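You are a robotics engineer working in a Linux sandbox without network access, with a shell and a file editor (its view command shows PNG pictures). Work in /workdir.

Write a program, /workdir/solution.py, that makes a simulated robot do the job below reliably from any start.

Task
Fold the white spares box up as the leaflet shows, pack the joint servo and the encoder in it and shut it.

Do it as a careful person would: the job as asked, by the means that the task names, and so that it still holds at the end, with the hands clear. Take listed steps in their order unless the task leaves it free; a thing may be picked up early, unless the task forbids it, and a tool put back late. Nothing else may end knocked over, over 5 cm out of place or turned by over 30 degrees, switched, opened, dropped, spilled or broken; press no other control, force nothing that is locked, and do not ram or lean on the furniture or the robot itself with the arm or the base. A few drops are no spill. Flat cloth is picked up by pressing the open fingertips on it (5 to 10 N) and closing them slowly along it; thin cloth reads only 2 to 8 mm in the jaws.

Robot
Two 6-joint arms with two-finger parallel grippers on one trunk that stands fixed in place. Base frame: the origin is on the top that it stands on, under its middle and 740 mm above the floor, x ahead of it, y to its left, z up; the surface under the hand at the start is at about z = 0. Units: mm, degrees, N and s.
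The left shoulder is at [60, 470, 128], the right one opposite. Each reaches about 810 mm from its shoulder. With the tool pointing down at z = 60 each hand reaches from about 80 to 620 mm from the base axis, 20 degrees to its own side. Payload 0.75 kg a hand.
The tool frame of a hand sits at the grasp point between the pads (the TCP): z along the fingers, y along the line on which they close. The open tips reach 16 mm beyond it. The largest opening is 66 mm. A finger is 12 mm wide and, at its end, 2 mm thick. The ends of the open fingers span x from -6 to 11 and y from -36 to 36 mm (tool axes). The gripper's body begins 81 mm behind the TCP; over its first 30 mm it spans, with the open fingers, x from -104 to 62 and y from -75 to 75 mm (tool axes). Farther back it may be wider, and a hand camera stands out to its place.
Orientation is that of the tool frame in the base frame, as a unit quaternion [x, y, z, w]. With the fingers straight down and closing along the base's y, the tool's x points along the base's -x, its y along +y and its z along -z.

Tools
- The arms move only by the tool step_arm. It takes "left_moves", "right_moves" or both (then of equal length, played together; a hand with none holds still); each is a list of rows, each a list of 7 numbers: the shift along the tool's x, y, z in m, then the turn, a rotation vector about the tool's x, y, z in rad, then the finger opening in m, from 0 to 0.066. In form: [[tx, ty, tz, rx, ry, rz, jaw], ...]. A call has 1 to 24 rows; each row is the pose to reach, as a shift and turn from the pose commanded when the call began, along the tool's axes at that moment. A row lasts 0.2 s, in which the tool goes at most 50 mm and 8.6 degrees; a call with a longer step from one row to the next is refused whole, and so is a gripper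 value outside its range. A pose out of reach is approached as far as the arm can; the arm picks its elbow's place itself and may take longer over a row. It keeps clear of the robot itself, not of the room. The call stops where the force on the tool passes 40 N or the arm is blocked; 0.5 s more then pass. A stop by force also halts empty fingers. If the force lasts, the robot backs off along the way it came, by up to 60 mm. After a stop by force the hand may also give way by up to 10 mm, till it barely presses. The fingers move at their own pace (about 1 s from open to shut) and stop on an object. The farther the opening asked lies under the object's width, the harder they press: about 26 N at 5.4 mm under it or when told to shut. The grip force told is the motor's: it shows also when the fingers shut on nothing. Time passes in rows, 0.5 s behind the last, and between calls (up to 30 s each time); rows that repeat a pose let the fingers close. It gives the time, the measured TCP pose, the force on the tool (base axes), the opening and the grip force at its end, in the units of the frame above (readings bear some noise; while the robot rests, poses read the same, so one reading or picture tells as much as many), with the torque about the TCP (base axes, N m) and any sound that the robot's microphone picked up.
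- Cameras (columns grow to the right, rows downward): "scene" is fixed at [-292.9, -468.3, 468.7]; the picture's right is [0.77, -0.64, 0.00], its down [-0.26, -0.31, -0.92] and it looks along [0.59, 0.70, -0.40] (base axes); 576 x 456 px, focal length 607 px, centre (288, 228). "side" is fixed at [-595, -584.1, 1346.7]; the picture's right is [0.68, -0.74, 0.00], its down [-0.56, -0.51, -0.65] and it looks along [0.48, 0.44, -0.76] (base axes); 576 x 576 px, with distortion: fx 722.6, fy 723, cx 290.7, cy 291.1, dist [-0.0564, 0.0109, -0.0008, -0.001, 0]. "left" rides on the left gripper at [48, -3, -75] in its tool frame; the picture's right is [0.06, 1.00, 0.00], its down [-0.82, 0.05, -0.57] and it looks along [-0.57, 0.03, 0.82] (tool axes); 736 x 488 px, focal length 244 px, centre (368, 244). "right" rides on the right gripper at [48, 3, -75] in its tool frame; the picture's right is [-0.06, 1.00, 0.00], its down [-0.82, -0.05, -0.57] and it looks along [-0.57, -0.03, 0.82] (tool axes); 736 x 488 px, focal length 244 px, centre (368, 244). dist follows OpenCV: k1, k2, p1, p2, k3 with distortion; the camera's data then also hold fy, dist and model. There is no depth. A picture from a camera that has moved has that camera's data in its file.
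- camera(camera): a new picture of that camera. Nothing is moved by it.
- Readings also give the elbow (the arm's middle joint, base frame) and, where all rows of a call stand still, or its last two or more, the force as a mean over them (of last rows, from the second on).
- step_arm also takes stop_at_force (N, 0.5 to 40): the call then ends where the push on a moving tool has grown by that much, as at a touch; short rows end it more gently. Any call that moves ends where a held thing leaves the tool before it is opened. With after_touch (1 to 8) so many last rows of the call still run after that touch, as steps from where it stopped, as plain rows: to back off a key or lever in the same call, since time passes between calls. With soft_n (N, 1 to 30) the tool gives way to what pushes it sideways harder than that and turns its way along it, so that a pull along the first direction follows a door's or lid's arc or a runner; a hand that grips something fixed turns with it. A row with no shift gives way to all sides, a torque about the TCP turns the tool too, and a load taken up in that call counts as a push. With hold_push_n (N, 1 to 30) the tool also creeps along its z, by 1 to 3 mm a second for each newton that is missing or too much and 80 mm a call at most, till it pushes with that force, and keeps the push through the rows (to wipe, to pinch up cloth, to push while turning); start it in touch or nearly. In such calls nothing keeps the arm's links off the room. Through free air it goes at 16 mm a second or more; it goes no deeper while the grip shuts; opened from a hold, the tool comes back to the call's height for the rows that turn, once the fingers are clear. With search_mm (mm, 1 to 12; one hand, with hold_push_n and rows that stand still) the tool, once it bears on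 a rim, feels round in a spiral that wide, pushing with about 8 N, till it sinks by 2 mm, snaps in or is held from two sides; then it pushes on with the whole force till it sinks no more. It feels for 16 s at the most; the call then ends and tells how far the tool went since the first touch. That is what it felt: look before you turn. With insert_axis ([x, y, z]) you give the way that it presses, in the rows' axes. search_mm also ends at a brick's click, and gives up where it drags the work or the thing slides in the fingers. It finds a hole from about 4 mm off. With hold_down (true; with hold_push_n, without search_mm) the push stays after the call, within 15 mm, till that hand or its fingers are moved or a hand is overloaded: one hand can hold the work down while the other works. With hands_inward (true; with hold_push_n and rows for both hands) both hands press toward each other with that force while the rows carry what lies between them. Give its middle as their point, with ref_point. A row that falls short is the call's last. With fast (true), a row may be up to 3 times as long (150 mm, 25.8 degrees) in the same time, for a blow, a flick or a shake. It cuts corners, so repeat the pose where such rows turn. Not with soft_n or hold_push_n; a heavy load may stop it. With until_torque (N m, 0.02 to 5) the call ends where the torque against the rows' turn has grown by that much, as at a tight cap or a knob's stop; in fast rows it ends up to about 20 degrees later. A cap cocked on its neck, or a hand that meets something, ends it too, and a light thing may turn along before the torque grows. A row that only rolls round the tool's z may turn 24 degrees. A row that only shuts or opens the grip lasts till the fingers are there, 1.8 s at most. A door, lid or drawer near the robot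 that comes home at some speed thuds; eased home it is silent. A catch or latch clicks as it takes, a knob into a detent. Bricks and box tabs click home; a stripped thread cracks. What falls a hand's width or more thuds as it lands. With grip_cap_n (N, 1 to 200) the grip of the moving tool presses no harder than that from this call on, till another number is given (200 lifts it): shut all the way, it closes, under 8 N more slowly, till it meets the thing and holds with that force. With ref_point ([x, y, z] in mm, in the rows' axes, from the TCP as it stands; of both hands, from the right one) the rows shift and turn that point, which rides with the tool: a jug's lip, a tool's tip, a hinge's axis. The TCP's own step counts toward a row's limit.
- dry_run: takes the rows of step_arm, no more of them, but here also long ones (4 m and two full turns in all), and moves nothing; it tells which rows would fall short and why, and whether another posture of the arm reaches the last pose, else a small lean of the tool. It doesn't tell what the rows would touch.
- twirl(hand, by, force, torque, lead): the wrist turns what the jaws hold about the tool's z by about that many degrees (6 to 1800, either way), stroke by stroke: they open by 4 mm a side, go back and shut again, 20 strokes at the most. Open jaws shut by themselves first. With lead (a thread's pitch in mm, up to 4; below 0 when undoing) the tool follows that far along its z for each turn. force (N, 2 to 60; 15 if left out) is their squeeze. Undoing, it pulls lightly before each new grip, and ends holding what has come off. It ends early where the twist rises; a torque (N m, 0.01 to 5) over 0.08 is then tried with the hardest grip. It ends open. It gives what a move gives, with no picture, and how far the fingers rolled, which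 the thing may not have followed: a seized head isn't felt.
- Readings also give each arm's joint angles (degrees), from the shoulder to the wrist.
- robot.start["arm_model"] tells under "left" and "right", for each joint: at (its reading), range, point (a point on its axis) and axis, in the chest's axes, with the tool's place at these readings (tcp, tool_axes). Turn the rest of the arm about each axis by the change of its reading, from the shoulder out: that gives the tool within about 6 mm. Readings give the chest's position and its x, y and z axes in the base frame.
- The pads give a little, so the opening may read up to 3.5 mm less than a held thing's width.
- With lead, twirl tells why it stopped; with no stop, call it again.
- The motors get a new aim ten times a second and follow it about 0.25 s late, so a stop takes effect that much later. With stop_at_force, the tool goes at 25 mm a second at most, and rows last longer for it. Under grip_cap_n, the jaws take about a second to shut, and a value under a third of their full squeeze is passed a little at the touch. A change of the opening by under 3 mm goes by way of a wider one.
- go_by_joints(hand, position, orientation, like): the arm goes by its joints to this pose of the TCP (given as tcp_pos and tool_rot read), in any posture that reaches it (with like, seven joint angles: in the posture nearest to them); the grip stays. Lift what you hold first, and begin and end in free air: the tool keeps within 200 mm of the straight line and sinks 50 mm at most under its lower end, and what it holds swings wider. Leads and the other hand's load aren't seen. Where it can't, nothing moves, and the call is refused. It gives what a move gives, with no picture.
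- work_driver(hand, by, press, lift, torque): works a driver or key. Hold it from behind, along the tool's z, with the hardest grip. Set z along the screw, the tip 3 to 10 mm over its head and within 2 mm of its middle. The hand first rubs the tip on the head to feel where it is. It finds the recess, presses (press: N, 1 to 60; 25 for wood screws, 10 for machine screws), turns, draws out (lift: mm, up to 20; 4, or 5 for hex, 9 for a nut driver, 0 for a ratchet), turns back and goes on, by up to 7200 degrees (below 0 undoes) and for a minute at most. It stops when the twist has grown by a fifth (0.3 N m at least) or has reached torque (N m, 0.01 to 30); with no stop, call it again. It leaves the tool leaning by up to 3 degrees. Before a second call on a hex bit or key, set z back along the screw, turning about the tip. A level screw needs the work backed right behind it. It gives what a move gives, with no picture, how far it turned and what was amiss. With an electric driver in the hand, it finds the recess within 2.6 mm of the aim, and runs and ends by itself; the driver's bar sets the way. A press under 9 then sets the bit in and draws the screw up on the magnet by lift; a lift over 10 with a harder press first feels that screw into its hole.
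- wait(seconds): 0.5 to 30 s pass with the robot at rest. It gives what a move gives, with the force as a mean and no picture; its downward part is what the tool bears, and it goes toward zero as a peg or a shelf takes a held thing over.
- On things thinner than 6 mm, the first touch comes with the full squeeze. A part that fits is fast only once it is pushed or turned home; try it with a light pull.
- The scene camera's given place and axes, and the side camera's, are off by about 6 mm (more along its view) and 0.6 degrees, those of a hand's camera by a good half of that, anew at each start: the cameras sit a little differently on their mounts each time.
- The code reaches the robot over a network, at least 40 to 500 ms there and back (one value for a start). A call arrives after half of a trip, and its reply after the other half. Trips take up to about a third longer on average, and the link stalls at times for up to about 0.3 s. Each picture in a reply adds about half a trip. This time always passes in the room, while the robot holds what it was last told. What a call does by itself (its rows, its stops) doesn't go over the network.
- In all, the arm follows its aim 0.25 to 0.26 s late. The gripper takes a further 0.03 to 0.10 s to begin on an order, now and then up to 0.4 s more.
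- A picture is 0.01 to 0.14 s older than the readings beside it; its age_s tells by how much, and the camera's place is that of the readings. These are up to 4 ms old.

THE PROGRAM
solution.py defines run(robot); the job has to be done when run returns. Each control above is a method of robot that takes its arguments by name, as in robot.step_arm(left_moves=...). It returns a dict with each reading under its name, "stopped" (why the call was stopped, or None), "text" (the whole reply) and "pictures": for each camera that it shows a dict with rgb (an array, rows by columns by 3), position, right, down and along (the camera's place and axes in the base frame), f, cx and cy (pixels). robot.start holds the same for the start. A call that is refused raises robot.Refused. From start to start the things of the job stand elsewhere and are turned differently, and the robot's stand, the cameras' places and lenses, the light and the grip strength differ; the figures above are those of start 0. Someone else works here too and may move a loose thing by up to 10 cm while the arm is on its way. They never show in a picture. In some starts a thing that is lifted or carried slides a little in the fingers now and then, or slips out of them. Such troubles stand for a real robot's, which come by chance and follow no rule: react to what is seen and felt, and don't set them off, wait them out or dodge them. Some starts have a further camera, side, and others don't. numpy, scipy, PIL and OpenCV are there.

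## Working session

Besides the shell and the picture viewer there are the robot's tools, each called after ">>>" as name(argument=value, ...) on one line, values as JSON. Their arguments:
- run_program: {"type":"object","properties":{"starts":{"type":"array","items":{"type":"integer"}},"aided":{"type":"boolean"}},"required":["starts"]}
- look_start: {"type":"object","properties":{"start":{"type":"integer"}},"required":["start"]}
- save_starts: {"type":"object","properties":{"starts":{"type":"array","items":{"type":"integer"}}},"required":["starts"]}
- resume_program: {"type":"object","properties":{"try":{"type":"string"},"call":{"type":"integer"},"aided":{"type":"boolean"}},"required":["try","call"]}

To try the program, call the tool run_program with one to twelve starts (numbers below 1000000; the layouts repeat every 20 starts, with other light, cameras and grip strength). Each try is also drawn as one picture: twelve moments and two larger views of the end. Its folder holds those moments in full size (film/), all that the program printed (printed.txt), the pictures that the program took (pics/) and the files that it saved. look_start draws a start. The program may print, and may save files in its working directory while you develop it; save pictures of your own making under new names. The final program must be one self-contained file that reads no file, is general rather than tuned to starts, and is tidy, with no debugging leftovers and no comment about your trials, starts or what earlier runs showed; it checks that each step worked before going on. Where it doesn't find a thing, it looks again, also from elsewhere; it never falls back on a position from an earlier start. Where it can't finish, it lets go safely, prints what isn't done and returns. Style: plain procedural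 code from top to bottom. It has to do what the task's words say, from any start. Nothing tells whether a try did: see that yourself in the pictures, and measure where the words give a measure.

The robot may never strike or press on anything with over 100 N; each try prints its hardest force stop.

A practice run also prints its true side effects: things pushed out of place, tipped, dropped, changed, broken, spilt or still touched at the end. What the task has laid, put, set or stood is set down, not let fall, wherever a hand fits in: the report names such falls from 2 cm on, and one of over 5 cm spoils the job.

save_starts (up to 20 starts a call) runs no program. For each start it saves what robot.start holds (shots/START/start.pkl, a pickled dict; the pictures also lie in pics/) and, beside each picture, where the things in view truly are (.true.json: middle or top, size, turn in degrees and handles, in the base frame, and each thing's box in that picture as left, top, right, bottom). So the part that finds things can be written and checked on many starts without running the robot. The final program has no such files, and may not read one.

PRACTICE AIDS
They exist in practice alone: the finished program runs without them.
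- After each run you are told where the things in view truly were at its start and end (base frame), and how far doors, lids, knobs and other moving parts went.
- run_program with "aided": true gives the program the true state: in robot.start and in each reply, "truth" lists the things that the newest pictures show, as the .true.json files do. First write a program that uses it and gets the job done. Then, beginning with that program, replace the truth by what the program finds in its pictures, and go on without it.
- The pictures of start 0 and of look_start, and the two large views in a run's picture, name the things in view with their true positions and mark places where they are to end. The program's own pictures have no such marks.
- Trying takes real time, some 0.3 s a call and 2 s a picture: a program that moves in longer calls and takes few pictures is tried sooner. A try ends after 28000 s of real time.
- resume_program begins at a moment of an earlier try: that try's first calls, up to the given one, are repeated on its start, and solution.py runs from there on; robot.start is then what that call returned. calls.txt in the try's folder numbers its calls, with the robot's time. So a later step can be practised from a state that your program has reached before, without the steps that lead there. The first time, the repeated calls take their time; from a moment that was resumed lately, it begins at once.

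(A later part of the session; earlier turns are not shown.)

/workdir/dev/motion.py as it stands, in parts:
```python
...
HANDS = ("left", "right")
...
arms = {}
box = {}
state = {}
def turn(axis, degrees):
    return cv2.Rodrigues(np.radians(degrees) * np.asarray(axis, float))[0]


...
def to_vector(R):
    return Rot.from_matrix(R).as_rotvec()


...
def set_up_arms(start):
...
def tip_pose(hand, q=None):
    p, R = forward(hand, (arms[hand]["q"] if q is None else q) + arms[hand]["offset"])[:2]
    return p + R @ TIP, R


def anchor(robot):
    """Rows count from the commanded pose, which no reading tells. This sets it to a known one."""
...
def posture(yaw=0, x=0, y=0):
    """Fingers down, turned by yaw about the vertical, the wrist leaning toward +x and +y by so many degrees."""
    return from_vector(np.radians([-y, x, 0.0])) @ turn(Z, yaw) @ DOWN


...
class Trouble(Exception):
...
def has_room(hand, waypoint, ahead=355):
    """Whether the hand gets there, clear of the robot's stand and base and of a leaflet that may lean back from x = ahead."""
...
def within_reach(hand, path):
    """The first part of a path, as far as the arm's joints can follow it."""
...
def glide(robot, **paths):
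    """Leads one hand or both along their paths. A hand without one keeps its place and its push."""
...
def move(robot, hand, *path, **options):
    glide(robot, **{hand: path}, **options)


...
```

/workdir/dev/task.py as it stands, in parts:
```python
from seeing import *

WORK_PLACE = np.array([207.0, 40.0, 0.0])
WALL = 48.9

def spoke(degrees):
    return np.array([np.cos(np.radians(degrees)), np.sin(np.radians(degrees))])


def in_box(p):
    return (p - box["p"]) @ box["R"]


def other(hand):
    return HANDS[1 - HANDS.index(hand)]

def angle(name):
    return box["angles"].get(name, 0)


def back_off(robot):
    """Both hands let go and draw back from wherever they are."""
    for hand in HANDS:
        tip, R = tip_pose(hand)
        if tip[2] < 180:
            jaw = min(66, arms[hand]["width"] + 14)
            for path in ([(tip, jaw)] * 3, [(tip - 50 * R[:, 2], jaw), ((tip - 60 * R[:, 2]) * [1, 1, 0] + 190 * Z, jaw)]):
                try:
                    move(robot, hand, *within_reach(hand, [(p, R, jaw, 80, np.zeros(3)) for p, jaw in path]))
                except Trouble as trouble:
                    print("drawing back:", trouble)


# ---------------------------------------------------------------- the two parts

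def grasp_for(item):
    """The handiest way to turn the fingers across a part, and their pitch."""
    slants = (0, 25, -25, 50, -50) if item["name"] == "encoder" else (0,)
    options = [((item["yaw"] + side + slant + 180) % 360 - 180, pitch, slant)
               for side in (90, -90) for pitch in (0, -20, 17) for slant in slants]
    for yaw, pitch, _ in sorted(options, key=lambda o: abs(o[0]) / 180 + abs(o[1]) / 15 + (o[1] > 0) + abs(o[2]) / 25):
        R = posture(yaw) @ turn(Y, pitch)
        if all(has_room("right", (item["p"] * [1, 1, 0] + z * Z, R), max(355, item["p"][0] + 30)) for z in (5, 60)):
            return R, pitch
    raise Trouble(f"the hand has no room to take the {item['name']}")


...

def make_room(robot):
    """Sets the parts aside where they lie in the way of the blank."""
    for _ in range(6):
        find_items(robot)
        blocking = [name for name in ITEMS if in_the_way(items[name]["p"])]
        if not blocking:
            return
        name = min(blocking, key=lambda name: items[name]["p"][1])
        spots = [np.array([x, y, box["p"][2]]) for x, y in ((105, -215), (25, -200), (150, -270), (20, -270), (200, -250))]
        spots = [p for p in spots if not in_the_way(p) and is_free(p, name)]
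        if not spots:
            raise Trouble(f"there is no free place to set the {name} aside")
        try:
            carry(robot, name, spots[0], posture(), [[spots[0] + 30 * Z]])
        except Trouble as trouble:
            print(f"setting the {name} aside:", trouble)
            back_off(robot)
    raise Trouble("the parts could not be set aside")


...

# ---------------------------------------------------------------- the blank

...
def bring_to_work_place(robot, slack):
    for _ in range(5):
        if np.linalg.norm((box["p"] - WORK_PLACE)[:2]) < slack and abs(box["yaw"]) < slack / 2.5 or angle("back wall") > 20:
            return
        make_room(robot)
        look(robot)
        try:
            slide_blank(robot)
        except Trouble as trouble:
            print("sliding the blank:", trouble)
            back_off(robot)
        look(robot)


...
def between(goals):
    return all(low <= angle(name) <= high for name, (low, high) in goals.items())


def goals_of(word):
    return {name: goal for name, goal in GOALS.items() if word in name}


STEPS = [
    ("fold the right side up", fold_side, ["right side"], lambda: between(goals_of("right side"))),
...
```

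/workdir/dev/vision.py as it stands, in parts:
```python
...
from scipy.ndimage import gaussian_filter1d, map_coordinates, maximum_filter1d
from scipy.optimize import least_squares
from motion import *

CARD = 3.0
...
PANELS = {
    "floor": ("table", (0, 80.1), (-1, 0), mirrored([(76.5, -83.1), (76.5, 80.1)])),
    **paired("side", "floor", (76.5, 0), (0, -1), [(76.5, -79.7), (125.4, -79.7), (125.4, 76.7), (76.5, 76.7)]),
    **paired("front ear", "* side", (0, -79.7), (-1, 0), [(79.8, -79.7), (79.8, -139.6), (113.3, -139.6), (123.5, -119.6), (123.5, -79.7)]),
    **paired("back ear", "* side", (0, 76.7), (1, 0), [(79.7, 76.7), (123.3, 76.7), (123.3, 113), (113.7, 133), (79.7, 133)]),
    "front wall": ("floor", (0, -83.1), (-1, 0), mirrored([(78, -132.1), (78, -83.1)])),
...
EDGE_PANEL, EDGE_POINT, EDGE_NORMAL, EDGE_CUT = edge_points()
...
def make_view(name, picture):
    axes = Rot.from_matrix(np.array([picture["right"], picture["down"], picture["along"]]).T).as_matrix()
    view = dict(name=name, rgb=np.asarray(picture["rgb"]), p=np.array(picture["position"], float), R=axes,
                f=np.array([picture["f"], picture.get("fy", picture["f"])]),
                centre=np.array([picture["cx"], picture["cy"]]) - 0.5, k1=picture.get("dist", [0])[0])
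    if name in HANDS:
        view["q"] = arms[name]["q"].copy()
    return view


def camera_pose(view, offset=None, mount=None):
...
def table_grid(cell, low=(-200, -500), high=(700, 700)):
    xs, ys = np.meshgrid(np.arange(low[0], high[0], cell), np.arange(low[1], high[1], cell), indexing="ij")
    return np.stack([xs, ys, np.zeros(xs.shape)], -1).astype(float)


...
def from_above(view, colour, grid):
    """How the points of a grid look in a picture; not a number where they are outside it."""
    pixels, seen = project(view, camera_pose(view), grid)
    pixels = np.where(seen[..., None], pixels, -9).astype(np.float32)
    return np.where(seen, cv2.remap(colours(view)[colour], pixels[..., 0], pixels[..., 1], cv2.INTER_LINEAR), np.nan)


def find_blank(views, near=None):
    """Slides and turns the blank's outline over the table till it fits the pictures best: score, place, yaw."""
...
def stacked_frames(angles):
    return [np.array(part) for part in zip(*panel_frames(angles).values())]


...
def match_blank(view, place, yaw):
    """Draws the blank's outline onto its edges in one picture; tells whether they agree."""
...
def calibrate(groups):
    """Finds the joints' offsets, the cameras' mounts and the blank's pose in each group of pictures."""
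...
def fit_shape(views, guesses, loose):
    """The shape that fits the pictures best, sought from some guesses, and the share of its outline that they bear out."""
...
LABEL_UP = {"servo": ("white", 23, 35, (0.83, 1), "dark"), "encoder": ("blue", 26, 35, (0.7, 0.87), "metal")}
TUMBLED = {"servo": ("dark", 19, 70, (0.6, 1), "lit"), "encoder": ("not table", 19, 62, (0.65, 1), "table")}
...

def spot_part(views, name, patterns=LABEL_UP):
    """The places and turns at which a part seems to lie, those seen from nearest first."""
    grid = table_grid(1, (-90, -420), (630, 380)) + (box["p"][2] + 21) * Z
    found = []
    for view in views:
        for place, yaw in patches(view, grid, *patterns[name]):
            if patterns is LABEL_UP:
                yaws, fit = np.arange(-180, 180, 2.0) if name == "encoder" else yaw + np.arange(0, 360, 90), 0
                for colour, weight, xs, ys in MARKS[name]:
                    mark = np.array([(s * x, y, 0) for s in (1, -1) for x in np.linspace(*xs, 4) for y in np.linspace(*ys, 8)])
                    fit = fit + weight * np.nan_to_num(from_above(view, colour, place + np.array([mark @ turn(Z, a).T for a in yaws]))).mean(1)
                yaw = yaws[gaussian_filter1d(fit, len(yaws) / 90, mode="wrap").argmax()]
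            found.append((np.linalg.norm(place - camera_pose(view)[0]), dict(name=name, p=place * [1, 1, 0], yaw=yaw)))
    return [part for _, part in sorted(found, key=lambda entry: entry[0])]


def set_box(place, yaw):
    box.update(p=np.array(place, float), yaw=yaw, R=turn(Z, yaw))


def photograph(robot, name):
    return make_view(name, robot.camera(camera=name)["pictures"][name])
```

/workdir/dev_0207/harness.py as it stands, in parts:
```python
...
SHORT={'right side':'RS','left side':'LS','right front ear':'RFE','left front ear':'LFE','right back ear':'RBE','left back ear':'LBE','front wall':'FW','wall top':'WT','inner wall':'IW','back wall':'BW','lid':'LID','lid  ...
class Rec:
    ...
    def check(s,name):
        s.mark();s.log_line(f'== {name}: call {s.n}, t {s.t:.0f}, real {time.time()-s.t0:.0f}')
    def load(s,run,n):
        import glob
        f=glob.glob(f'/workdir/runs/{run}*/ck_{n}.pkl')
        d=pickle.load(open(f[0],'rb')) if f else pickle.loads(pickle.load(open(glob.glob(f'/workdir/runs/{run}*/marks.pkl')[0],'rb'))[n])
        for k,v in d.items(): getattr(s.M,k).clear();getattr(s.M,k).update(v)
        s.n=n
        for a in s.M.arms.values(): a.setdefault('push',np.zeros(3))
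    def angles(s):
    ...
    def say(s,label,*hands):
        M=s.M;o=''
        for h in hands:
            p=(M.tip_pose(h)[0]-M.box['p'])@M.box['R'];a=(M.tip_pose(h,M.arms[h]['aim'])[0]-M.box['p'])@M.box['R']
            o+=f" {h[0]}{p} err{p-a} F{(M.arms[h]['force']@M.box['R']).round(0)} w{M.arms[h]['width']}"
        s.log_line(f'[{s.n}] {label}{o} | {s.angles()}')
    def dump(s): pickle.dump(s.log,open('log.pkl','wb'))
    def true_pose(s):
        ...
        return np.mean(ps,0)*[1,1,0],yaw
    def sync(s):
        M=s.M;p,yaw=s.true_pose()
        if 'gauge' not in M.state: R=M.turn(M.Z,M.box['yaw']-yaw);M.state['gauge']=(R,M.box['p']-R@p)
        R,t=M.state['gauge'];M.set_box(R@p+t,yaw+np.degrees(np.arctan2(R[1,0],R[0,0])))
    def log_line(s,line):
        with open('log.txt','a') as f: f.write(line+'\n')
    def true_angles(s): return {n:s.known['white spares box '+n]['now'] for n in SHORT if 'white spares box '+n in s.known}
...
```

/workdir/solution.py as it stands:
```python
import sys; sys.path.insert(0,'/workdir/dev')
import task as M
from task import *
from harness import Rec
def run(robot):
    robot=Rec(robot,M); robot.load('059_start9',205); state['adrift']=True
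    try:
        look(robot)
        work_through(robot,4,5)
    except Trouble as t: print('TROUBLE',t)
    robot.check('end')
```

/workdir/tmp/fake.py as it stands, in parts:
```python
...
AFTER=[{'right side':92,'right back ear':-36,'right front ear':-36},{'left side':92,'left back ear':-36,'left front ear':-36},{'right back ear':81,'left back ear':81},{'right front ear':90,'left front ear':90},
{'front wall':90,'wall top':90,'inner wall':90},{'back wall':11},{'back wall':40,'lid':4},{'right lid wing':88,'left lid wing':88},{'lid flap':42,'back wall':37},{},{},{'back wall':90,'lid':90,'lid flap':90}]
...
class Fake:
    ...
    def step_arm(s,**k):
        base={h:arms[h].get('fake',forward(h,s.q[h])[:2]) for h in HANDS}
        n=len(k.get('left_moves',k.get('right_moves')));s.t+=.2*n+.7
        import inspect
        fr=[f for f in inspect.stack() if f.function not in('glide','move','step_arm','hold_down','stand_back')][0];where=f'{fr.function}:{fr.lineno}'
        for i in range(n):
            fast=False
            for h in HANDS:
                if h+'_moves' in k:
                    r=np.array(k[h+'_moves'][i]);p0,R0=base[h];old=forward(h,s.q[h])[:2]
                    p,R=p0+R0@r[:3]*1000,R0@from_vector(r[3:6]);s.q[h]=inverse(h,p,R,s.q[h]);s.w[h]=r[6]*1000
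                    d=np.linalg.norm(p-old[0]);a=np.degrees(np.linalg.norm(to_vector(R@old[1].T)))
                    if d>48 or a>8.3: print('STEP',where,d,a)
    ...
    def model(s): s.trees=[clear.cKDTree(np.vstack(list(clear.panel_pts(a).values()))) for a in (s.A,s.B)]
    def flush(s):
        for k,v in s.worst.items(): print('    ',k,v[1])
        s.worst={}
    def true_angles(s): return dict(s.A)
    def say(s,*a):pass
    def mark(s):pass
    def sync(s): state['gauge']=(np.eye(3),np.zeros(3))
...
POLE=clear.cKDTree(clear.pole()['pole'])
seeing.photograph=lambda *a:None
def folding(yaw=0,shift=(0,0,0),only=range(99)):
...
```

```bash
cd /workdir; cat > dev/seeing.py <<'E'
from vision import *

SIDE = {"left": 1, "right": -1}
PARTS = ("servo", "encoder")
TRAY = {"front wall": 89.5, "wall top": 88, "inner wall": 92, "right front ear": 90, "left front ear": 90}
LID = ["floor", "back wall", "lid", "right lid wing", "left lid wing", "lid flap"]
items = {}


def angle(name):
    return box["angles"].get(name, 0)


def in_box(p):
    return (p - box["p"]) @ box["R"]


def outline(place, yaw):
    """Points along the edges of the box, folded as it is, if it stood at that place."""
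    R, t = stacked_frames(box["angles"])
    return place + (np.einsum("nij,nj->ni", R[EDGE_PANEL], EDGE_POINT) + t[EDGE_PANEL]) @ turn(Z, yaw).T


def hovering(hand, target, R, height=170):
    """A waypoint from which the hand looks at a place, as near to it as the room allows."""
    tip = target - height * R[:, 2]
    tip[0] = np.clip(tip[0], 170, 300)
    tip[1] = np.clip(tip[1], *((30, 290) if hand == "left" else (-250, 60)))
    for _ in range(30):
        if has_room(hand, (tip, R), 400):
            break
        tip += 0.06 * (np.array([230, 200 * SIDE[hand], 200]) - tip)
    return tip, R, 66, 200, np.zeros(3)


def parked(hand):
    return np.array([250.0, 290.0 * SIDE[hand], 250.0]), posture(), 66, 200, np.zeros(3)


def locate_blank(robot):
    """Finds the flat blank roughly, in the first pictures or else in new ones."""
    views = [make_view(name, picture) for name, picture in robot.start["pictures"].items()]
    for x in (200, 300, None):
        score, place, yaw = find_blank(views)
        robot.log_line(f"blank {score:.2f} {place} {yaw}")  # dev
        if score > 0.3:
            set_box(place, yaw)
            return
        if x is None:
            raise Trouble("the blank is not to be seen")
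        glide(robot, **{hand: [hovering(hand, np.array([x, 50.0 + 150 * SIDE[hand], 0]), posture(), 260)] for hand in HANDS})
        views = [photograph(robot, name) for name in (*HANDS, "scene")]


def calibrate_on_blank(robot):
    """Both hands look at the flat blank from several sides, which tells how far their readings are off."""
    views = []
    glide(robot, left=[parked("left")], right=[parked("right")])
    for hand, places in (("left", (120, 60, 0, -40, 40)), ("right", (-60, -90, -40, -100, -20))):
        s = SIDE[hand]
        for along, yaw, lean_x, lean_y in zip(places, (-75, -35, 0, 40, 80), (0, 20, -20, 10, -10), (25, 5, 15, 30, 10)):
            move(robot, hand, hovering(hand, box["p"] + box["R"] @ [0, along, 0], posture(s * yaw, lean_x, s * lean_y)))
            view = photograph(robot, hand)
            if match_blank(view, box["p"], box["yaw"]):
                views.append(view)
        move(robot, hand, parked(hand))
    if min(sum(view["name"] == hand for view in views) for hand in HANDS) < 2:
        raise Trouble("the hands' cameras don't make out the blank")
    state["groups"].append(views)
    miss = calibrate(state["groups"])
    robot.log_line(f"calibrated {''.join(v['name'][0] for v in views)} {miss:.2f} {box['p']} {box['yaw']:.1f}")  # dev
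    robot.set_gauge()  # dev


def stand_back(robot, yaw, ahead, shift):
    left = hovering("left", box["p"] + box["R"] @ [shift, ahead, 0], posture(-yaw), 260)
    right = hovering("right", np.array([box["p"][0] + shift, left[0][1] - 285, 0]), posture(yaw, 0, -8), 260)
    glide(robot, left=[left], right=[right])
    if state.get("adrift"):
        anchor(robot)
        glide(robot, left=[left], right=[right])


def look(robot, *outcomes):
    """Measures the box's place and folds, which may be as before or as in one of the outcomes. Gives the pictures."""
    tray_done = state.get("latched") and angle("front wall") > 80
    if tray_done:
        box["angles"].update(TRAY)
    guesses = [np.r_[[outcome.get(name, angle(name)) for name in PANELS], box["p"][:2], box["yaw"]] for outcome in ({}, *outcomes)]
    for shift in (0, 60, -45):
        views = []
        for yaw, ahead, aside in ((90, 215, 0), (0, 165, 25)):
            stand_back(robot, yaw, ahead, aside + shift)
            views += [photograph(robot, hand) for hand in HANDS]
        robot.before_fit(guesses, tray_done)  # dev
        shape, share = fit_shape(views, guesses, [name for name in PANELS if (name in LID) == bool(tray_done)])
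        robot.after_fit(shape, share)  # dev
        if share > 0.7:
            box["angles"] = dict(zip(PANELS, shape))
            set_box([*shape[-3:-1], box["p"][2]], shape[-1])
            return views
    raise Trouble("the box can't be made out")


def find_parts(robot, names):
    """Looks over the table for parts, from more and more places. Gives the pictures."""
    move(robot, "left", parked("left"))
    views, missing = [], list(names)
    for x, y, yaw, lean in ((135, -175, 0, 15), (240, -150, 0, -5), (330, -130, 0, -25), (220, 10, 0, 0),
                            (200, -60, 80, 0), (200, -280, 0, 0), (330, -200, 50, -15), (120, -220, 70, 25)):
        move(robot, "right", (np.array([x, y, 240.0]), posture(yaw, lean, -10), 66, 200, np.zeros(3)))
        views.append(photograph(robot, "right"))
        if len(views) >= 3:
            for name in list(missing):
                for part in spot_part(views, name)[:1]:
                    items[name] = part
                    missing.remove(name)
                    robot.spotted(part)  # dev
            if not missing:
                return views
    for name in missing:
        seen = [part for part in spot_part(views, name, TUMBLED) if name in items and np.linalg.norm(part["p"] - items[name]["p"]) < 160
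                and all(np.linalg.norm(part["p"] - items[n]["p"]) > 35 for n in items if n != name)]
        seen = [part for part in seen if sum(np.linalg.norm(part["p"] - again["p"]) < 18 for again in seen) > 1]
        if not seen:
            raise Trouble(f"the {name} is not to be seen")
        items[name] = seen[0]
        robot.spotted(seen[0])  # dev
    return views


def map_table(views):
    """The places in front of the box where coloured things lie, and those where no bare table shows."""
    grid = table_grid(2, (-60, -380), (400, 0)) + (box["p"][2] + 2) * Z
    coloured = np.nansum([from_above(view, colour, grid) > 0.5 for view in views for colour in ("warm", "blue")], 0) > 0
    covered = np.nansum([from_above(view, "table", grid) > 0.5 for view in views], 0) == 0
    known = np.min([np.linalg.norm((grid - part["p"])[..., :2], axis=-1) for part in items.values()], 0) < 50
    known |= cKDTree(outline(box["p"], box["yaw"])).query(grid)[0] < 10
    return grid[coloured & ~known], grid[(coloured | covered) & ~known]
E
python - <<'E'
s=open('dev/vision.py').read()
s=s.replace('from scipy.optimize import least_squares\n','from scipy.optimize import least_squares\nfrom scipy.spatial import cKDTree\n')
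s=s.replace('''    if name in HANDS:
        view["q"] = arms[name]["q"].copy()
''','''    if name in HANDS:
        view["q"] = arms[name]["q"].copy()
    view["pose"] = camera_pose(view)
''')
s=s.replace('''dict(name=name, p=place * [1, 1, 0], yaw=yaw)''','''dict(name=name, p=place * [1, 1, 0], yaw=yaw, patterns=patterns)''')
s=s.replace('''def spot_part(views, name, patterns=LABEL_UP):
    """The places and turns at which a part seems to lie, those seen from nearest first."""
    grid = table_grid(1, (-90, -420), (630, 380))''','''def spot_part(views, name, patterns=LABEL_UP):
    """The places and turns at which a part seems to lie, those seen from nearest first."""
    grid = table_grid(1, (-130, -420), (630, 330))''')
s=s.replace('if patterns is LABEL_UP','if patterns == LABEL_UP')
open('dev/vision.py','w').write(s)

s=open('dev/task.py').read()
s=s.replace('WORK_PLACE = np.array([207.0, 40.0, 0.0])\n','WORK_X, WORK_Y = 207.0, 40.0\n')
s=s.replace('''def in_box(p):
    return (p - box["p"]) @ box["R"]


''','').replace('''def angle(name):
    return box["angles"].get(name, 0)


''','')
s=s.replace('if tip[2] < 180:','if tip[2] < 230:').replace('* [1, 1, 0] + 190 * Z','* [1, 1, 0] + 240 * Z')
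a=s.index('def grasp_for');b=s.index('# ---------------------------------------------------------------- the blank')
s=s[:a]+'''def grasp_for(part):
    """The place and turn of the fingertips that take a part most handily and clear of other things, and their pitch."""
    grip = part["p"] - 2 * (part["name"] == "servo") * turn(Z, part["yaw"])[:, 1] + (box["p"][2] + 6) * Z
    ring = np.array([[*(27 * spoke(a)), 20] for a in range(0, 360, 10)])
    things = np.vstack([outline(box["p"], box["yaw"])] + [items[name]["p"] + ring for name in items if name != part["name"]])
    slants = (0, 25, -25, 50, -50) if part["name"] == "encoder" else (0, 90)
    options = []
    for slant, side, pitch in product(slants, (90, -90), (0, -20, 17)):
        yaw = (part["yaw"] + side + slant + 180) % 360 - 180
        R = posture(yaw) @ turn(Y, pitch)
        x, y, z = ((things - grip) @ R).T
        crowding = np.min([10 - 0.3 * z - abs(x), 38 - 0.36 * z - abs(y), -z], 0).max(initial=0)
        options.append((abs(yaw) / 180 + abs(pitch) / 15 + (pitch > 0) + abs(slant) / 25 + crowding / 2, R, pitch))
    for _, R, pitch in sorted(options, key=lambda option: option[0]):
        if all(has_room("right", (grip + z * Z, R), max(355, grip[0] + 30)) for z in (0, 70)):
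            return grip, R, pitch
    raise Trouble(f"the hand has no room to take the {part['name']}")


def hover_over(robot, name):
    """Brings the open hand above a part, and goes after it till a picture from there shows it where the hand expects it."""
    for _ in range(5):
        grip, R, _ = grasp_for(items[name])
        tip, R_now = tip_pose("right")
        if np.linalg.norm((grip - tip)[:2]) > 30:
            move(robot, "right", (grip * [1, 1, 0] + 130 * Z, R, 66, 150, np.zeros(3)))
        move(robot, "right", (grip + 70 * Z, R, 66, 120, np.zeros(3)))
        seen = [part for part in spot_part([photograph(robot, "right")], name, items[name]["patterns"])
                if np.linalg.norm(part["p"] - items[name]["p"]) < 130]
        if not seen:
            move(robot, "right", (grip * [1, 1, 0] + 170 * Z, R, 66, 150, np.zeros(3)))
            find_parts(robot, [name])
            continue
        items[name] = seen[0]
        robot.spotted(seen[0])  # dev
        grasp = grasp_for(seen[0])
        if np.linalg.norm(grasp[0] - grip) < 10 and np.degrees(np.linalg.norm(to_vector(grasp[1] @ R.T))) < 30:
            return grasp
    raise Trouble(f"the {name} doesn't stay where it was seen")


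def carry(robot, name, place, R_place, route):
    """Picks a part up, carries it by the places that route gives for its start, and sets it down."""
    grip, R, pitch = hover_over(robot, name)
    R_place = R_place @ turn(Y, pitch)
    place = place + 6 * Z
    none = np.zeros(3)

    def holds():
        robot.say('holds', 'right')  # dev
        if not 15 < arms["right"]["width"] < 58:
            raise Trouble(f"the {name} isn't in the fingers")

    move(robot, "right", (grip + 40 * Z, R, 66, 80, none), (grip, R, 66, 40, none))
    if tip_pose("right")[0][2] > grip[2] + 7:
        raise Trouble(f"the fingers don't get down beside the {name}")
    move(robot, "right", *[(grip, R, 0, 40, none)] * 5, grip_cap_n=200)
    holds()
    move(robot, "right", (grip + 30 * Z, R, 0, 60, none))
    holds()
    for leg in route(items[name]["p"]):
        try:
            move(robot, "right", *[(p + 6 * Z, R_place, 0, 90, none) for p in leg])
        finally:
            items[name]["p"] = tip_pose("right")[0] * [1, 1, 0]
        holds()
    move(robot, "right", (place + 12 * Z, R_place, 0, 70, none), (place, R_place, 0, 25, none), (place, R_place, 0, 25, -2 * Z))
    robot.say('set down', 'right')  # dev
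    jaw = min(66, arms["right"]["width"] + 16)
    move(robot, "right", *[(place, R_place, jaw, 25, none)] * 4, (place + 25 * Z, R_place, jaw, 50, none), (place + 110 * Z, R_place, jaw, 150, none))


def work_place():
    return np.array([WORK_X, WORK_Y if state.get("latched") else state["clear y"], box["p"][2]])


def way_to_work_place():
    count = int(2 + abs(box["yaw"]) / 8 + np.linalg.norm(box["p"] - work_place()) / 60)
    return [(box["p"] + s * (work_place() - box["p"]), (1 - s) * box["yaw"]) for s in np.linspace(0, 1, count)]


def in_the_way(p):
    return any(np.linalg.norm((outline(place, yaw) - p)[:, :2], axis=1).min() < 62 or
               (abs((p - place) @ turn(Z, yaw) - [0, 100, 0])[:2] < [80, 190]).all() for place, yaw in way_to_work_place())


def make_room(robot):
    """Picks a work place clear of the leads, and sets the parts aside where they lie in the way of the blank."""
    for _ in range(7):
        coloured, taken = map_table(find_parts(robot, PARTS))
        if "clear y" not in state:
            needs = [y + (215 if abs(x - WORK_X) < 95 else 160) for x, y, _ in coloured if abs(x - WORK_X) < 140]
            state["clear y"] = min(sorted(needs + [WORK_Y] * 5)[-5], 110)
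            robot.log_line(f"clear y {state['clear y']}")  # dev
        blocking = [name for name in PARTS if in_the_way(items[name]["p"])]
        if not blocking:
            return
        name = min(blocking, key=lambda name: items[name]["p"][1])
        spots = [np.array([x, y, box["p"][2]]) for x, y in product(range(20, 300, 20), range(-300, -130, 20))]
        spots = [p for p in sorted(spots, key=lambda p: np.linalg.norm(p - [130, -200, 0]))
                 if (np.linalg.norm(taken - p, axis=1) < 55).sum() < 10 and has_room("right", (p, posture()))
                 and all(np.linalg.norm(p - items[n]["p"]) > 85 for n in PARTS if n != name)]
        spot = next((p for p in spots if not any(in_the_way(p + margin) for margin in (10 * X, 10 * Y))), None)
        if spot is None:
            raise Trouble(f"there is no free place to set the {name} aside")
        try:
            carry(robot, name, spot, posture(), lambda start: [[spot + 30 * Z]])
        except Trouble as trouble:
            print(f"setting the {name} aside:", trouble)
            back_off(robot)
    raise Trouble("the parts could not be set aside")


def is_packed(name):
    x, y, _ = abs(in_box(items[name]["p"]))
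    apart = np.linalg.norm(items["servo"]["p"] - items["encoder"]["p"]) > 39
    return name in state["in sight"] and max(x, y) < 48 and (x > 22 if name == "servo" else apart)


def pack(robot, name):
    x = 31 if name == "servo" else -32 * np.sign(in_box(items["servo"]["p"])[0])
    place, front = (box["p"] + box["R"] @ p for p in ([x, 0, CARD], [x, -140, 0]))

    def route(start):
        if (abs(in_box(start)) < 75).all():
            return [[place + 30 * Z]]
        return [[np.array([start[0], min(start[1], front[1]), front[2] + 30]), front + 30 * Z], [front + 62 * Z, place + 59 * Z]]

    move(robot, "left", parked("left"))
    carry(robot, name, place, box["R"] @ posture(), route)


'''+s[b:]
s=s.replace('np.linalg.norm((box["p"] - WORK_PLACE)[:2]) < slack','np.linalg.norm(box["p"] - work_place()) < slack')
s=s.replace('''        make_room(robot)
        look(robot)
        try:''','''        if any(in_the_way(part["p"]) for part in items.values()):
            make_room(robot)
            look(robot)
        try:''')
a=s.index('STEPS = [')
s=s[:a]+'''def look_at_all(robot, *outcomes):
    views = look(robot, *outcomes)
    seen = [part for name in PARTS for part in spot_part(views, name)[:1]]
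    items.update({part["name"]: part for part in seen})
    state["in sight"] = [part["name"] for part in seen]


def side_up(side):
    return {f"{side} side": 93, f"{side} front ear": -37, f"{side} back ear": -37}


def both(name, degrees):
    return {f"{side} {name}": degrees for side in HANDS}


# Each step: its words, its moves, how the folds may stand afterward, and the test that it is done.
STEPS = [
    ("fold the right side up", fold_side, ["right side"], [side_up("right")], lambda: between(goals_of("right side"))),
    ("fold the left side up", fold_side, ["left side"], [side_up("left")], lambda: between(goals_of("left side"))),
    ("fold the back ears in", fold_ears, ["back"], [both("back ear", 85) | both("side", 91)], lambda: between(goals_of("back ear"))),
    ("fold the front ears in", fold_ears, ["front"], [both("front ear", 90)], lambda: between(goals_of("front ear"))),
    ("roll the front wall over", fold_front_wall, [],
     [TRAY] + [dict(zip(TRAY, folds)) for folds in ((37, 11, 44), (50, 54, 45), (25, 30, 35))],
     lambda: state.get("latched") and angle("front wall") > 80),
    ("crease the back wall", crease_back_wall, [], [{"back wall": 15}], lambda: angle("back wall") > 7),
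    ("raise the back wall", raise_back_wall, [], [{"floor": 0, "back wall": 40, "lid": 5}], lambda: angle("back wall") > 30),
    ("fold the wings in", fold_wings, [], [both("lid wing", 88) | {"lid flap": -3}], lambda: between(goals_of("wing"))),
    ("fold the flap in", fold_flap, [], [{"lid flap": 43, "back wall": 37}], lambda: angle("lid flap") > 30),
    ("pack the servo", pack, ["servo"], [], lambda: is_packed("servo")),
    ("pack the encoder", pack, ["encoder"], [], lambda: is_packed("encoder")),
    ("shut the lid", shut_lid, [], [{"floor": 0, "back wall": 87.5, "lid": 92.5, "lid flap": 87}, {"back wall": 55, "lid": 50, "lid flap": 55}],
     lambda: between({"back wall": (82, 98), "lid": (84, 100), "lid flap": (78, 105)})),
]


def work_through(robot, first=0, last=99):
    for words, action, arguments, outcomes, done in STEPS[first:last]:
        for attempt in range(4):
            if done():
                break
            if attempt == 3:
                raise Trouble(f"could not {words}")
            bring_to_work_place(robot, 14)
            robot.check(words)  # dev
            try:
                action(robot, *arguments)
            except Trouble as trouble:
                print(f"while trying to {words}:", trouble)
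                robot.say(f'TROUBLE {trouble}', *HANDS)  # dev
                back_off(robot)
            look_at_all(robot, *outcomes)


def set_out(robot):
    set_up_arms(robot.start)
    anchor(robot)
    box["angles"], state["groups"] = {}, []
    locate_blank(robot)
    calibrate_on_blank(robot)
    make_room(robot)
    look(robot)
    bring_to_work_place(robot, 7)
    calibrate_on_blank(robot)
    look_at_all(robot)
'''
s=s.replace('from seeing import *','from itertools import product\nfrom seeing import *')
open('dev/task.py','w').write(s)

s=open('dev/harness.py').read()
a=s.index('    def sync');b=s.index('    def log_line')
s=s[:a]+'''    def set_gauge(s):
        if not s.truth: return
        M=s.M;p,yaw=s.true_pose();R=M.turn(M.Z,M.box['yaw']-yaw);M.state['gauge']=(R,M.box['p']-R@p)
        s.log_line(f"gauge {M.box['p']-p} {M.box['yaw']-yaw:.1f}")
    def before_fit(s,guesses,tray):
        s.t1=time.process_time();os.makedirs('cams',exist_ok=True);pickle.dump((guesses,tray),open(f'cams/{s.n:04d}.guess','wb'))
    def after_fit(s,shape,share):
        M=s.M;N=list(M.PANELS);o=f'[{s.n}] look {share:.2f} {time.process_time()-s.t1:.0f}s {shape[-3:]}'
        if s.truth and 'gauge' in M.state:
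            p,yaw=s.true_pose();R,t=M.state['gauge'];A=s.true_angles()
            T=np.r_[[A.get(n,0) for n in N],(R@p+t)[:2],yaw+np.degrees(np.arctan2(R[1,0],R[0,0]))];e=shape-T
            o+=f' err{e[-3:]} '+' '.join(f'{SHORT.get(n,"T")}{T[k]:.0f}{e[k]:+.0f}' for k,n in enumerate(N) if abs(e[k])>3)+' | '+s.angles()
        else: o+=' '+' '.join(f'{SHORT.get(n,"T")}{shape[k]:.0f}' for k,n in enumerate(N) if abs(shape[k]-M.box['angles'].get(n,0))>2)
        s.log_line(o)
    def spotted(s,part):
        M=s.M;o=f"[{s.n}] spotted {part['name']} {part['p'][:2]} {part['yaw']:.0f}"+' TUMBLED'*(part['patterns']!=M.LABEL_UP)
        t=s.known.get('joint servo' if part['name']=='servo' else 'encoder')
        if t and 'gauge' in M.state:
            R,sh=M.state['gauge'];yaw=t['yaw']+np.degrees(np.arctan2(R[1,0],R[0,0]))
            p=R@t['centre']+sh+M.turn(M.Z,yaw)@[0,-5 if part['name']=='servo' else -3,0]
            o+=f" err{(part['p']-p)[:2]} {(part['yaw']-yaw+180)%360-180:.0f}"
        s.log_line(o)
'''+s[b:]
open('dev/harness.py','w').write(s)
E
cat > tmp/t5.py <<'E'
import sys,time;sys.path.insert(0,'/workdir/tmp')
from data import *
import truths
if sys.argv[1]=='blank':
  for i in range(20):
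    st=pickle.load(open(f'shots/{i}/start.pkl','rb'));set_up_arms(st);b=truths.load(i)['white spares box inside']
    o=[]
    for names in (('scene','left','right'),('scene',)):
        sc,p,yaw=find_blank([make_view(n,st['pictures'][n]) for n in names]);o.append(f"{sc:.2f} {(p[:2]-b['top'][:2]).astype(int)} {yaw-b['yaw']:.0f}")
    print(i,*o,end=' || ' if i%2==0 else '\n',flush=True)
else:
  for run in sys.argv[1:]:
    fs=sorted(int(f[-8:-4]) for f in glob.glob(f'/workdir/runs/{run}/cams/*.pkl'))
    views=[]
    for n in fs[:10]:
        v,a,d=load(run,n)
        if match_blank(v,box['p'],box['yaw']): views.append(v)
    miss=calibrate([views]);new={h:(arms[h]['offset'].copy(),arms[h]['mount'].copy()) for h in HANDS};p,yaw=box['p'].copy(),box['yaw']
    load(run,fs[10]);print(run,''.join(v['name'][0] for v in views),f'{miss:.2f}',p-box['p'],round(yaw-box['yaw'],1),*[np.r_[new[h][0]-arms[h]['offset'],(new[h][1]-arms[h]['mount'])[:3]] for h in HANDS],flush=True)
E
export OMP_NUM_THREADS=1 OPENBLAS_NUM_THREADS=1; python tmp/t5.py blank > tmp/o1 & python tmp/t5.py 059_start{2,4,6,9,19} > tmp/o2; wait; cat tmp/o1 tmp/o2; grep -h calibrated runs/059_*/log.txt
```

```text
0 0.60 [ 2 17] 1 0.71 [7 7] 1 || 1 0.79 [-3 -3] 0 0.80 [-3 -8] 0
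2 0.68 [0 4] 0 0.61 [0 4] 0 || 3 0.78 [-5  9] 3 0.79 [-15   9] 0
4 0.70 [-6 -1] 1 0.68 [-11  -6] 1 || 5 0.78 [ 5 16] -1 0.89 [ 0 21] -1
6 0.75 [-3 -2] -3 0.84 [  2 -17] 0 || 7 0.61 [10 14] 1 0.61 [ 5 14] 1
8 0.70 [13 18] -2 0.81 [23 23] 1 || 9 0.74 [-4 -2] -2 0.77 [-4 -2] -2
10 0.66 [12 21] -1 0.70 [22 16] -1 || 11 0.78 [ 5 10] 0 0.81 [ 5 10] 0
12 0.73 [-4 11] 1 0.70 [-4 11] -2 || 13 0.88 [-3 -3] 0 0.92 [-3 -8] 0
14 0.76 [10  9] 1 0.78 [ 5 14] 1 || 15 0.76 [ 9 12] -2 0.85 [14 17] 1
16 0.84 [8 4] -1 0.86 [8 4] -1 || 17 0.86 [4 5] -1 0.89 [4 5] -1
18 0.61 [ -5 -16] 3 0.68 [-15 -16] 0 || 19 0.77 [-2 -8] 0 0.78 [-2 -8] 0
059_start2 lllllrrrrr 0.31 [ 0.1 -0.   0. ] -0.0 [ 0.   0.1 -0.  -0.   0.  -0.   0.1  0.   0. ] [-0.  -0.   0.  -0.  -0.  -0.   0.1 -0.1  0.2]
059_start4 lllllrrrrr 0.29 [0.1 0.1 0. ] 0.0 [-0. -0.  0. -0. -0. -0. -0. -0. -0.] [-0.  -0.   0.   0.  -0.   0.  -0.1  0.2  0.2]
059_start6 lllllrrrrr 0.27 [-0.2 -0.  -0. ] -0.1 [ 0.  -0.   0.  -0.   0.  -0.  -0.1 -0.1  0.1] [ 0.  -0.   0.1  0.  -0.   0.1 -0.1  0.1  0.2]
059_start9 lllllrrrrr 0.29 [-0.1 -0.1  0. ] 0.0 [ 0.   0.  -0.   0.   0.   0.  -0.1  0.   0. ] [ 0.  -0.   0.  -0.  -0.   0.  -0.1 -0.   0.1]
059_start19 lllllrrrrr 0.41 [ 0.2  0.1 -0. ] 0.0 [-0.   0.   0.  -0.  -0.   0.   0.1 -0.1 -0.1] [-0.   0.  -0.  -0.  -0.  -0.  -0.1  0.1  0.1]
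calibrated lllllrrrrr 0.43 [167.9  89.8   0.4] -39.3
calibrated lllllrrrrr 0.42 [205.4  40.3   0.5] -0.2
calibrated lllllrrrrr 0.32 [138.7 224.4   0.7] 8.9
calibrated lllllrrrrr 0.37 [205.7  43.2   1.3] 0.9
calibrated lllllrrrrr 0.30 [161.7 104.3   0.5] -9.1
calibrated lllllrrrrr 0.35 [204.2  45.3   0.9] -1.4
calibrated lllllrrrrr 0.29 [273.1 123.3  -0.5] 17.7
calibrated lllllrrrrr 0.39 [208.2  40.   -0.5] 0.5
calibrated lllllrrrrr 0.30 [248.6 -54.4   0. ] 4.9
calibrated lllllrrrrr 0.32 [206.9  38.6  -0.1] 0.2
```

```bash
cd /workdir; python - <<'E'
s=open('tmp/fake.py').read()
s=s.replace("    def say(s,*a):pass","    def say(s,*a):pass\n    before_fit=after_fit=spotted=set_gauge=say")
s=s.replace("not in('glide','move','step_arm','hold_down','stand_back')","not in('glide','move','step_arm','hold_down')")
a=s.index('seeing.photograph=')
s=s[:a]+'''seeing.photograph=M.photograph=lambda *a:None
TRUE={"servo":"joint servo","encoder":"encoder"}
def stubs(r):
    seeing.fit_shape=lambda v,g,l:(np.r_[[r.A.get(n,0) for n in PANELS],box['p'][:2],box['yaw']],1)
    def spot(v,name,pat=LABEL_UP):
        t=r.known[TRUE[name]];return [dict(name=name,p=np.array([*t['centre'][:2],0.]),yaw=t['yaw'],patterns=pat)]
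    seeing.spot_part=M.spot_part=spot;M.map_table=lambda v:(np.zeros((0,3)),np.zeros((0,3)))
    items.clear();state.clear();state['groups']=[]
def folding(y=40,only=range(99)):
    r=Fake(11);stubs(r);state['clear y']=y
    anchor(r)
    set_box([207,y,0],0);box['angles']={};r.model();look_at_all(r);r.flush()
    for k,(words,action,args,_,done) in enumerate(STEPS):
        r.B={**r.A,**AFTER[k]};r.model();r.held=40 if action is pack else 2
        r.check_gaps=k in only
        if k in only:
            print(words,int(r.t))
            try: bring_to_work_place(r,14);r.model();action(r,*args)
            except Trouble as t: print('TROUBLE',t)
        elif k==5: set_box([207,40,0],0)
        state['latched']=k>=4
        r.A=r.B;r.model();look_at_all(r);r.flush()
    print(r.t)
if __name__=='__main__': folding(float(sys.argv[1]),only=[int(a) for a in sys.argv[2:]] or range(99))
'''
open('tmp/fake.py','w').write(s)
E
export OMP_NUM_THREADS=1 OPENBLAS_NUM_THREADS=1; timeout 550 python tmp/fake.py 40 > tmp/o1 2>&1 & timeout 550 python tmp/fake.py 105 0 1 2 3 4 5 > tmp/o2 2>&1; wait; cat tmp/o1; echo; cat tmp/o2
```

```text
fold the right side up 7
     ('lift_edge:240', 'hands') rail-d405 15
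     ('lift_edge:242', 'hands') rail-d405 17
     ('fold_side:267', 'hands') rail-d405 17
     ('fold_side:272', 'hands') rail-d405 15
fold the left side up 62
     ('lift_edge:240', 'hands') rail-d405 16
     ('lift_edge:242', 'hands') rail-d405 18
     ('fold_side:267', 'hands') rail-d405 19
     ('fold_side:272', 'hands') rail-d405 20
fold the back ears in 117
     ('fold_ears:293', 'hands') rail-d405 17
     ('fold_ears:296', 'hands') rail-d405 15
fold the front ears in 175
roll the front wall over 239
     ('fold_front_wall:332', 'hands') rail-rail 8
     ('fold_front_wall:336', 'hands') rail-rail 8
     ('fold_front_wall:337', 'hands') rail-rail 8
     ('fold_front_wall:340', 'hands') rail-rail 9
     ('fold_front_wall:342', 'hands') rail-rail 8
     ('fold_front_wall:344', 'hands') rail-rail 15
     ('fold_front_wall:346', 'hands') rail-rail 15
crease the back wall 359
raise the back wall 390
     ('raise_back_wall:381', 'hands') finger-d405 18
fold the wings in 429
     ('bend_on_lid:407', 'left leaf') d405 8
     ('bend_on_lid:408', 'left leaf') d405 8
fold the flap in 494
pack the servo 525
pack the encoder 558
     ('hover_over:56', 'right leaf') finger -63
     ('hover_over:57', 'right leaf') finger -90
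     ('carry:84', 'right leaf') finger -126
     ('carry:87', 'right leaf') rail -122
     ('carry:89', 'right leaf') rail -117
     ('carry:93', 'right leaf') d405 -145
shut the lid 594
648.4000000000008

fold the right side up 7
     ('lift_edge:240', 'hands') rail-d405 15
     ('lift_edge:242', 'hands') rail-d405 17
     ('fold_side:267', 'hands') rail-d405 17
     ('fold_side:272', 'hands') rail-d405 15
fold the left side up 62
     ('lift_edge:240', 'hands') rail-d405 16
     ('lift_edge:242', 'hands') rail-d405 18
     ('fold_side:267', 'hands') rail-d405 19
     ('fold_side:272', 'hands') rail-d405 20
fold the back ears in 117
     ('fold_ears:289', 'hands') d405-d405 21
     ('fold_ears:290', 'hands') d405-d405 21
     ('fold_ears:293', 'hands') rail-d405 17
     ('fold_ears:296', 'hands') rail-d405 15
fold the front ears in 175
     ('fold_ears:293', 'right pole') pole 19
roll the front wall over 239
     ('fold_front_wall:332', 'hands') rail-rail 8
     ('fold_front_wall:336', 'hands') rail-rail 8
     ('fold_front_wall:337', 'hands') rail-rail 8
     ('fold_front_wall:340', 'hands') rail-rail 9
     ('fold_front_wall:342', 'hands') rail-rail 8
     ('fold_front_wall:344', 'hands') rail-rail 15
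     ('fold_front_wall:346', 'hands') rail-rail 15
crease the back wall 359
451.2999999999996
```

```bash
cd /workdir; python - <<'E'
s=open('dev/task.py').read()
a=s.index('def back_off');b=s.index('# ---------------------------------------------------------------- the two parts')
s=s[:a]+'''def back_off(robot):
    """Both hands set down what they carry, let go and draw back from wherever they are."""
    def attempt(hand, places, jaw, speed, **options):
        path = within_reach(hand, [(p, tip_pose(hand)[1], jaw, speed, np.zeros(3)) for p in places])
        try:
            if path:
                move(robot, hand, *path, **options)
        except Trouble as trouble:
            print("drawing back:", trouble)

    for hand in HANDS:
        if arms[hand]["jaw"] == 0 and arms[hand]["width"] > 15:
            attempt(hand, [tip_pose(hand)[0] * [1, 1, 0] + 7 * Z], 0, 25, stop_at_force=12)
        tip, R = tip_pose(hand)
        if tip[2] < 230:
            jaw = min(66, arms[hand]["width"] + 14)
            attempt(hand, [tip] * 3, jaw, 80)
            attempt(hand, [tip - 50 * R[:, 2], (tip - 60 * R[:, 2]) * [1, 1, 0] + 240 * Z], jaw, 80)


'''+s[b:]
s=s.replace('''            look_at_all(robot, *outcomes)
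''','''            look_at_all(robot, *outcomes)
        state["left to do"].remove(words)
''')
s=s.replace('''    set_up_arms(robot.start)
    anchor(robot)
    box["angles"], state["groups"] = {}, []
''','''    anchor(robot)
''')
s+='''

def run(robot):
    set_up_arms(robot.start)
    items.clear()
    box["angles"] = {}
    state.clear()
    state.update({"groups": [], "left to do": [step[0] for step in STEPS]})
    try:
        set_out(robot)
        work_through(robot)
    except Trouble as trouble:
        back_off(robot)
        print(f"gave up: {trouble}. Not done: {', '.join(state['left to do'])}.")
    else:
        print("The box is folded, packed and shut.")
'''
open('dev/task.py','w').write(s)
open('solution.py','w').write('''import sys; sys.path.insert(0,'/workdir/dev')
import task as M
from harness import Rec
def run(robot):
    robot=Rec(robot,M); M.run(robot); robot.check('end')
''')
E
timeout 100 python tmp/fake.py 40 9
```

```text
pack the servo 74
122.20000000000005
```

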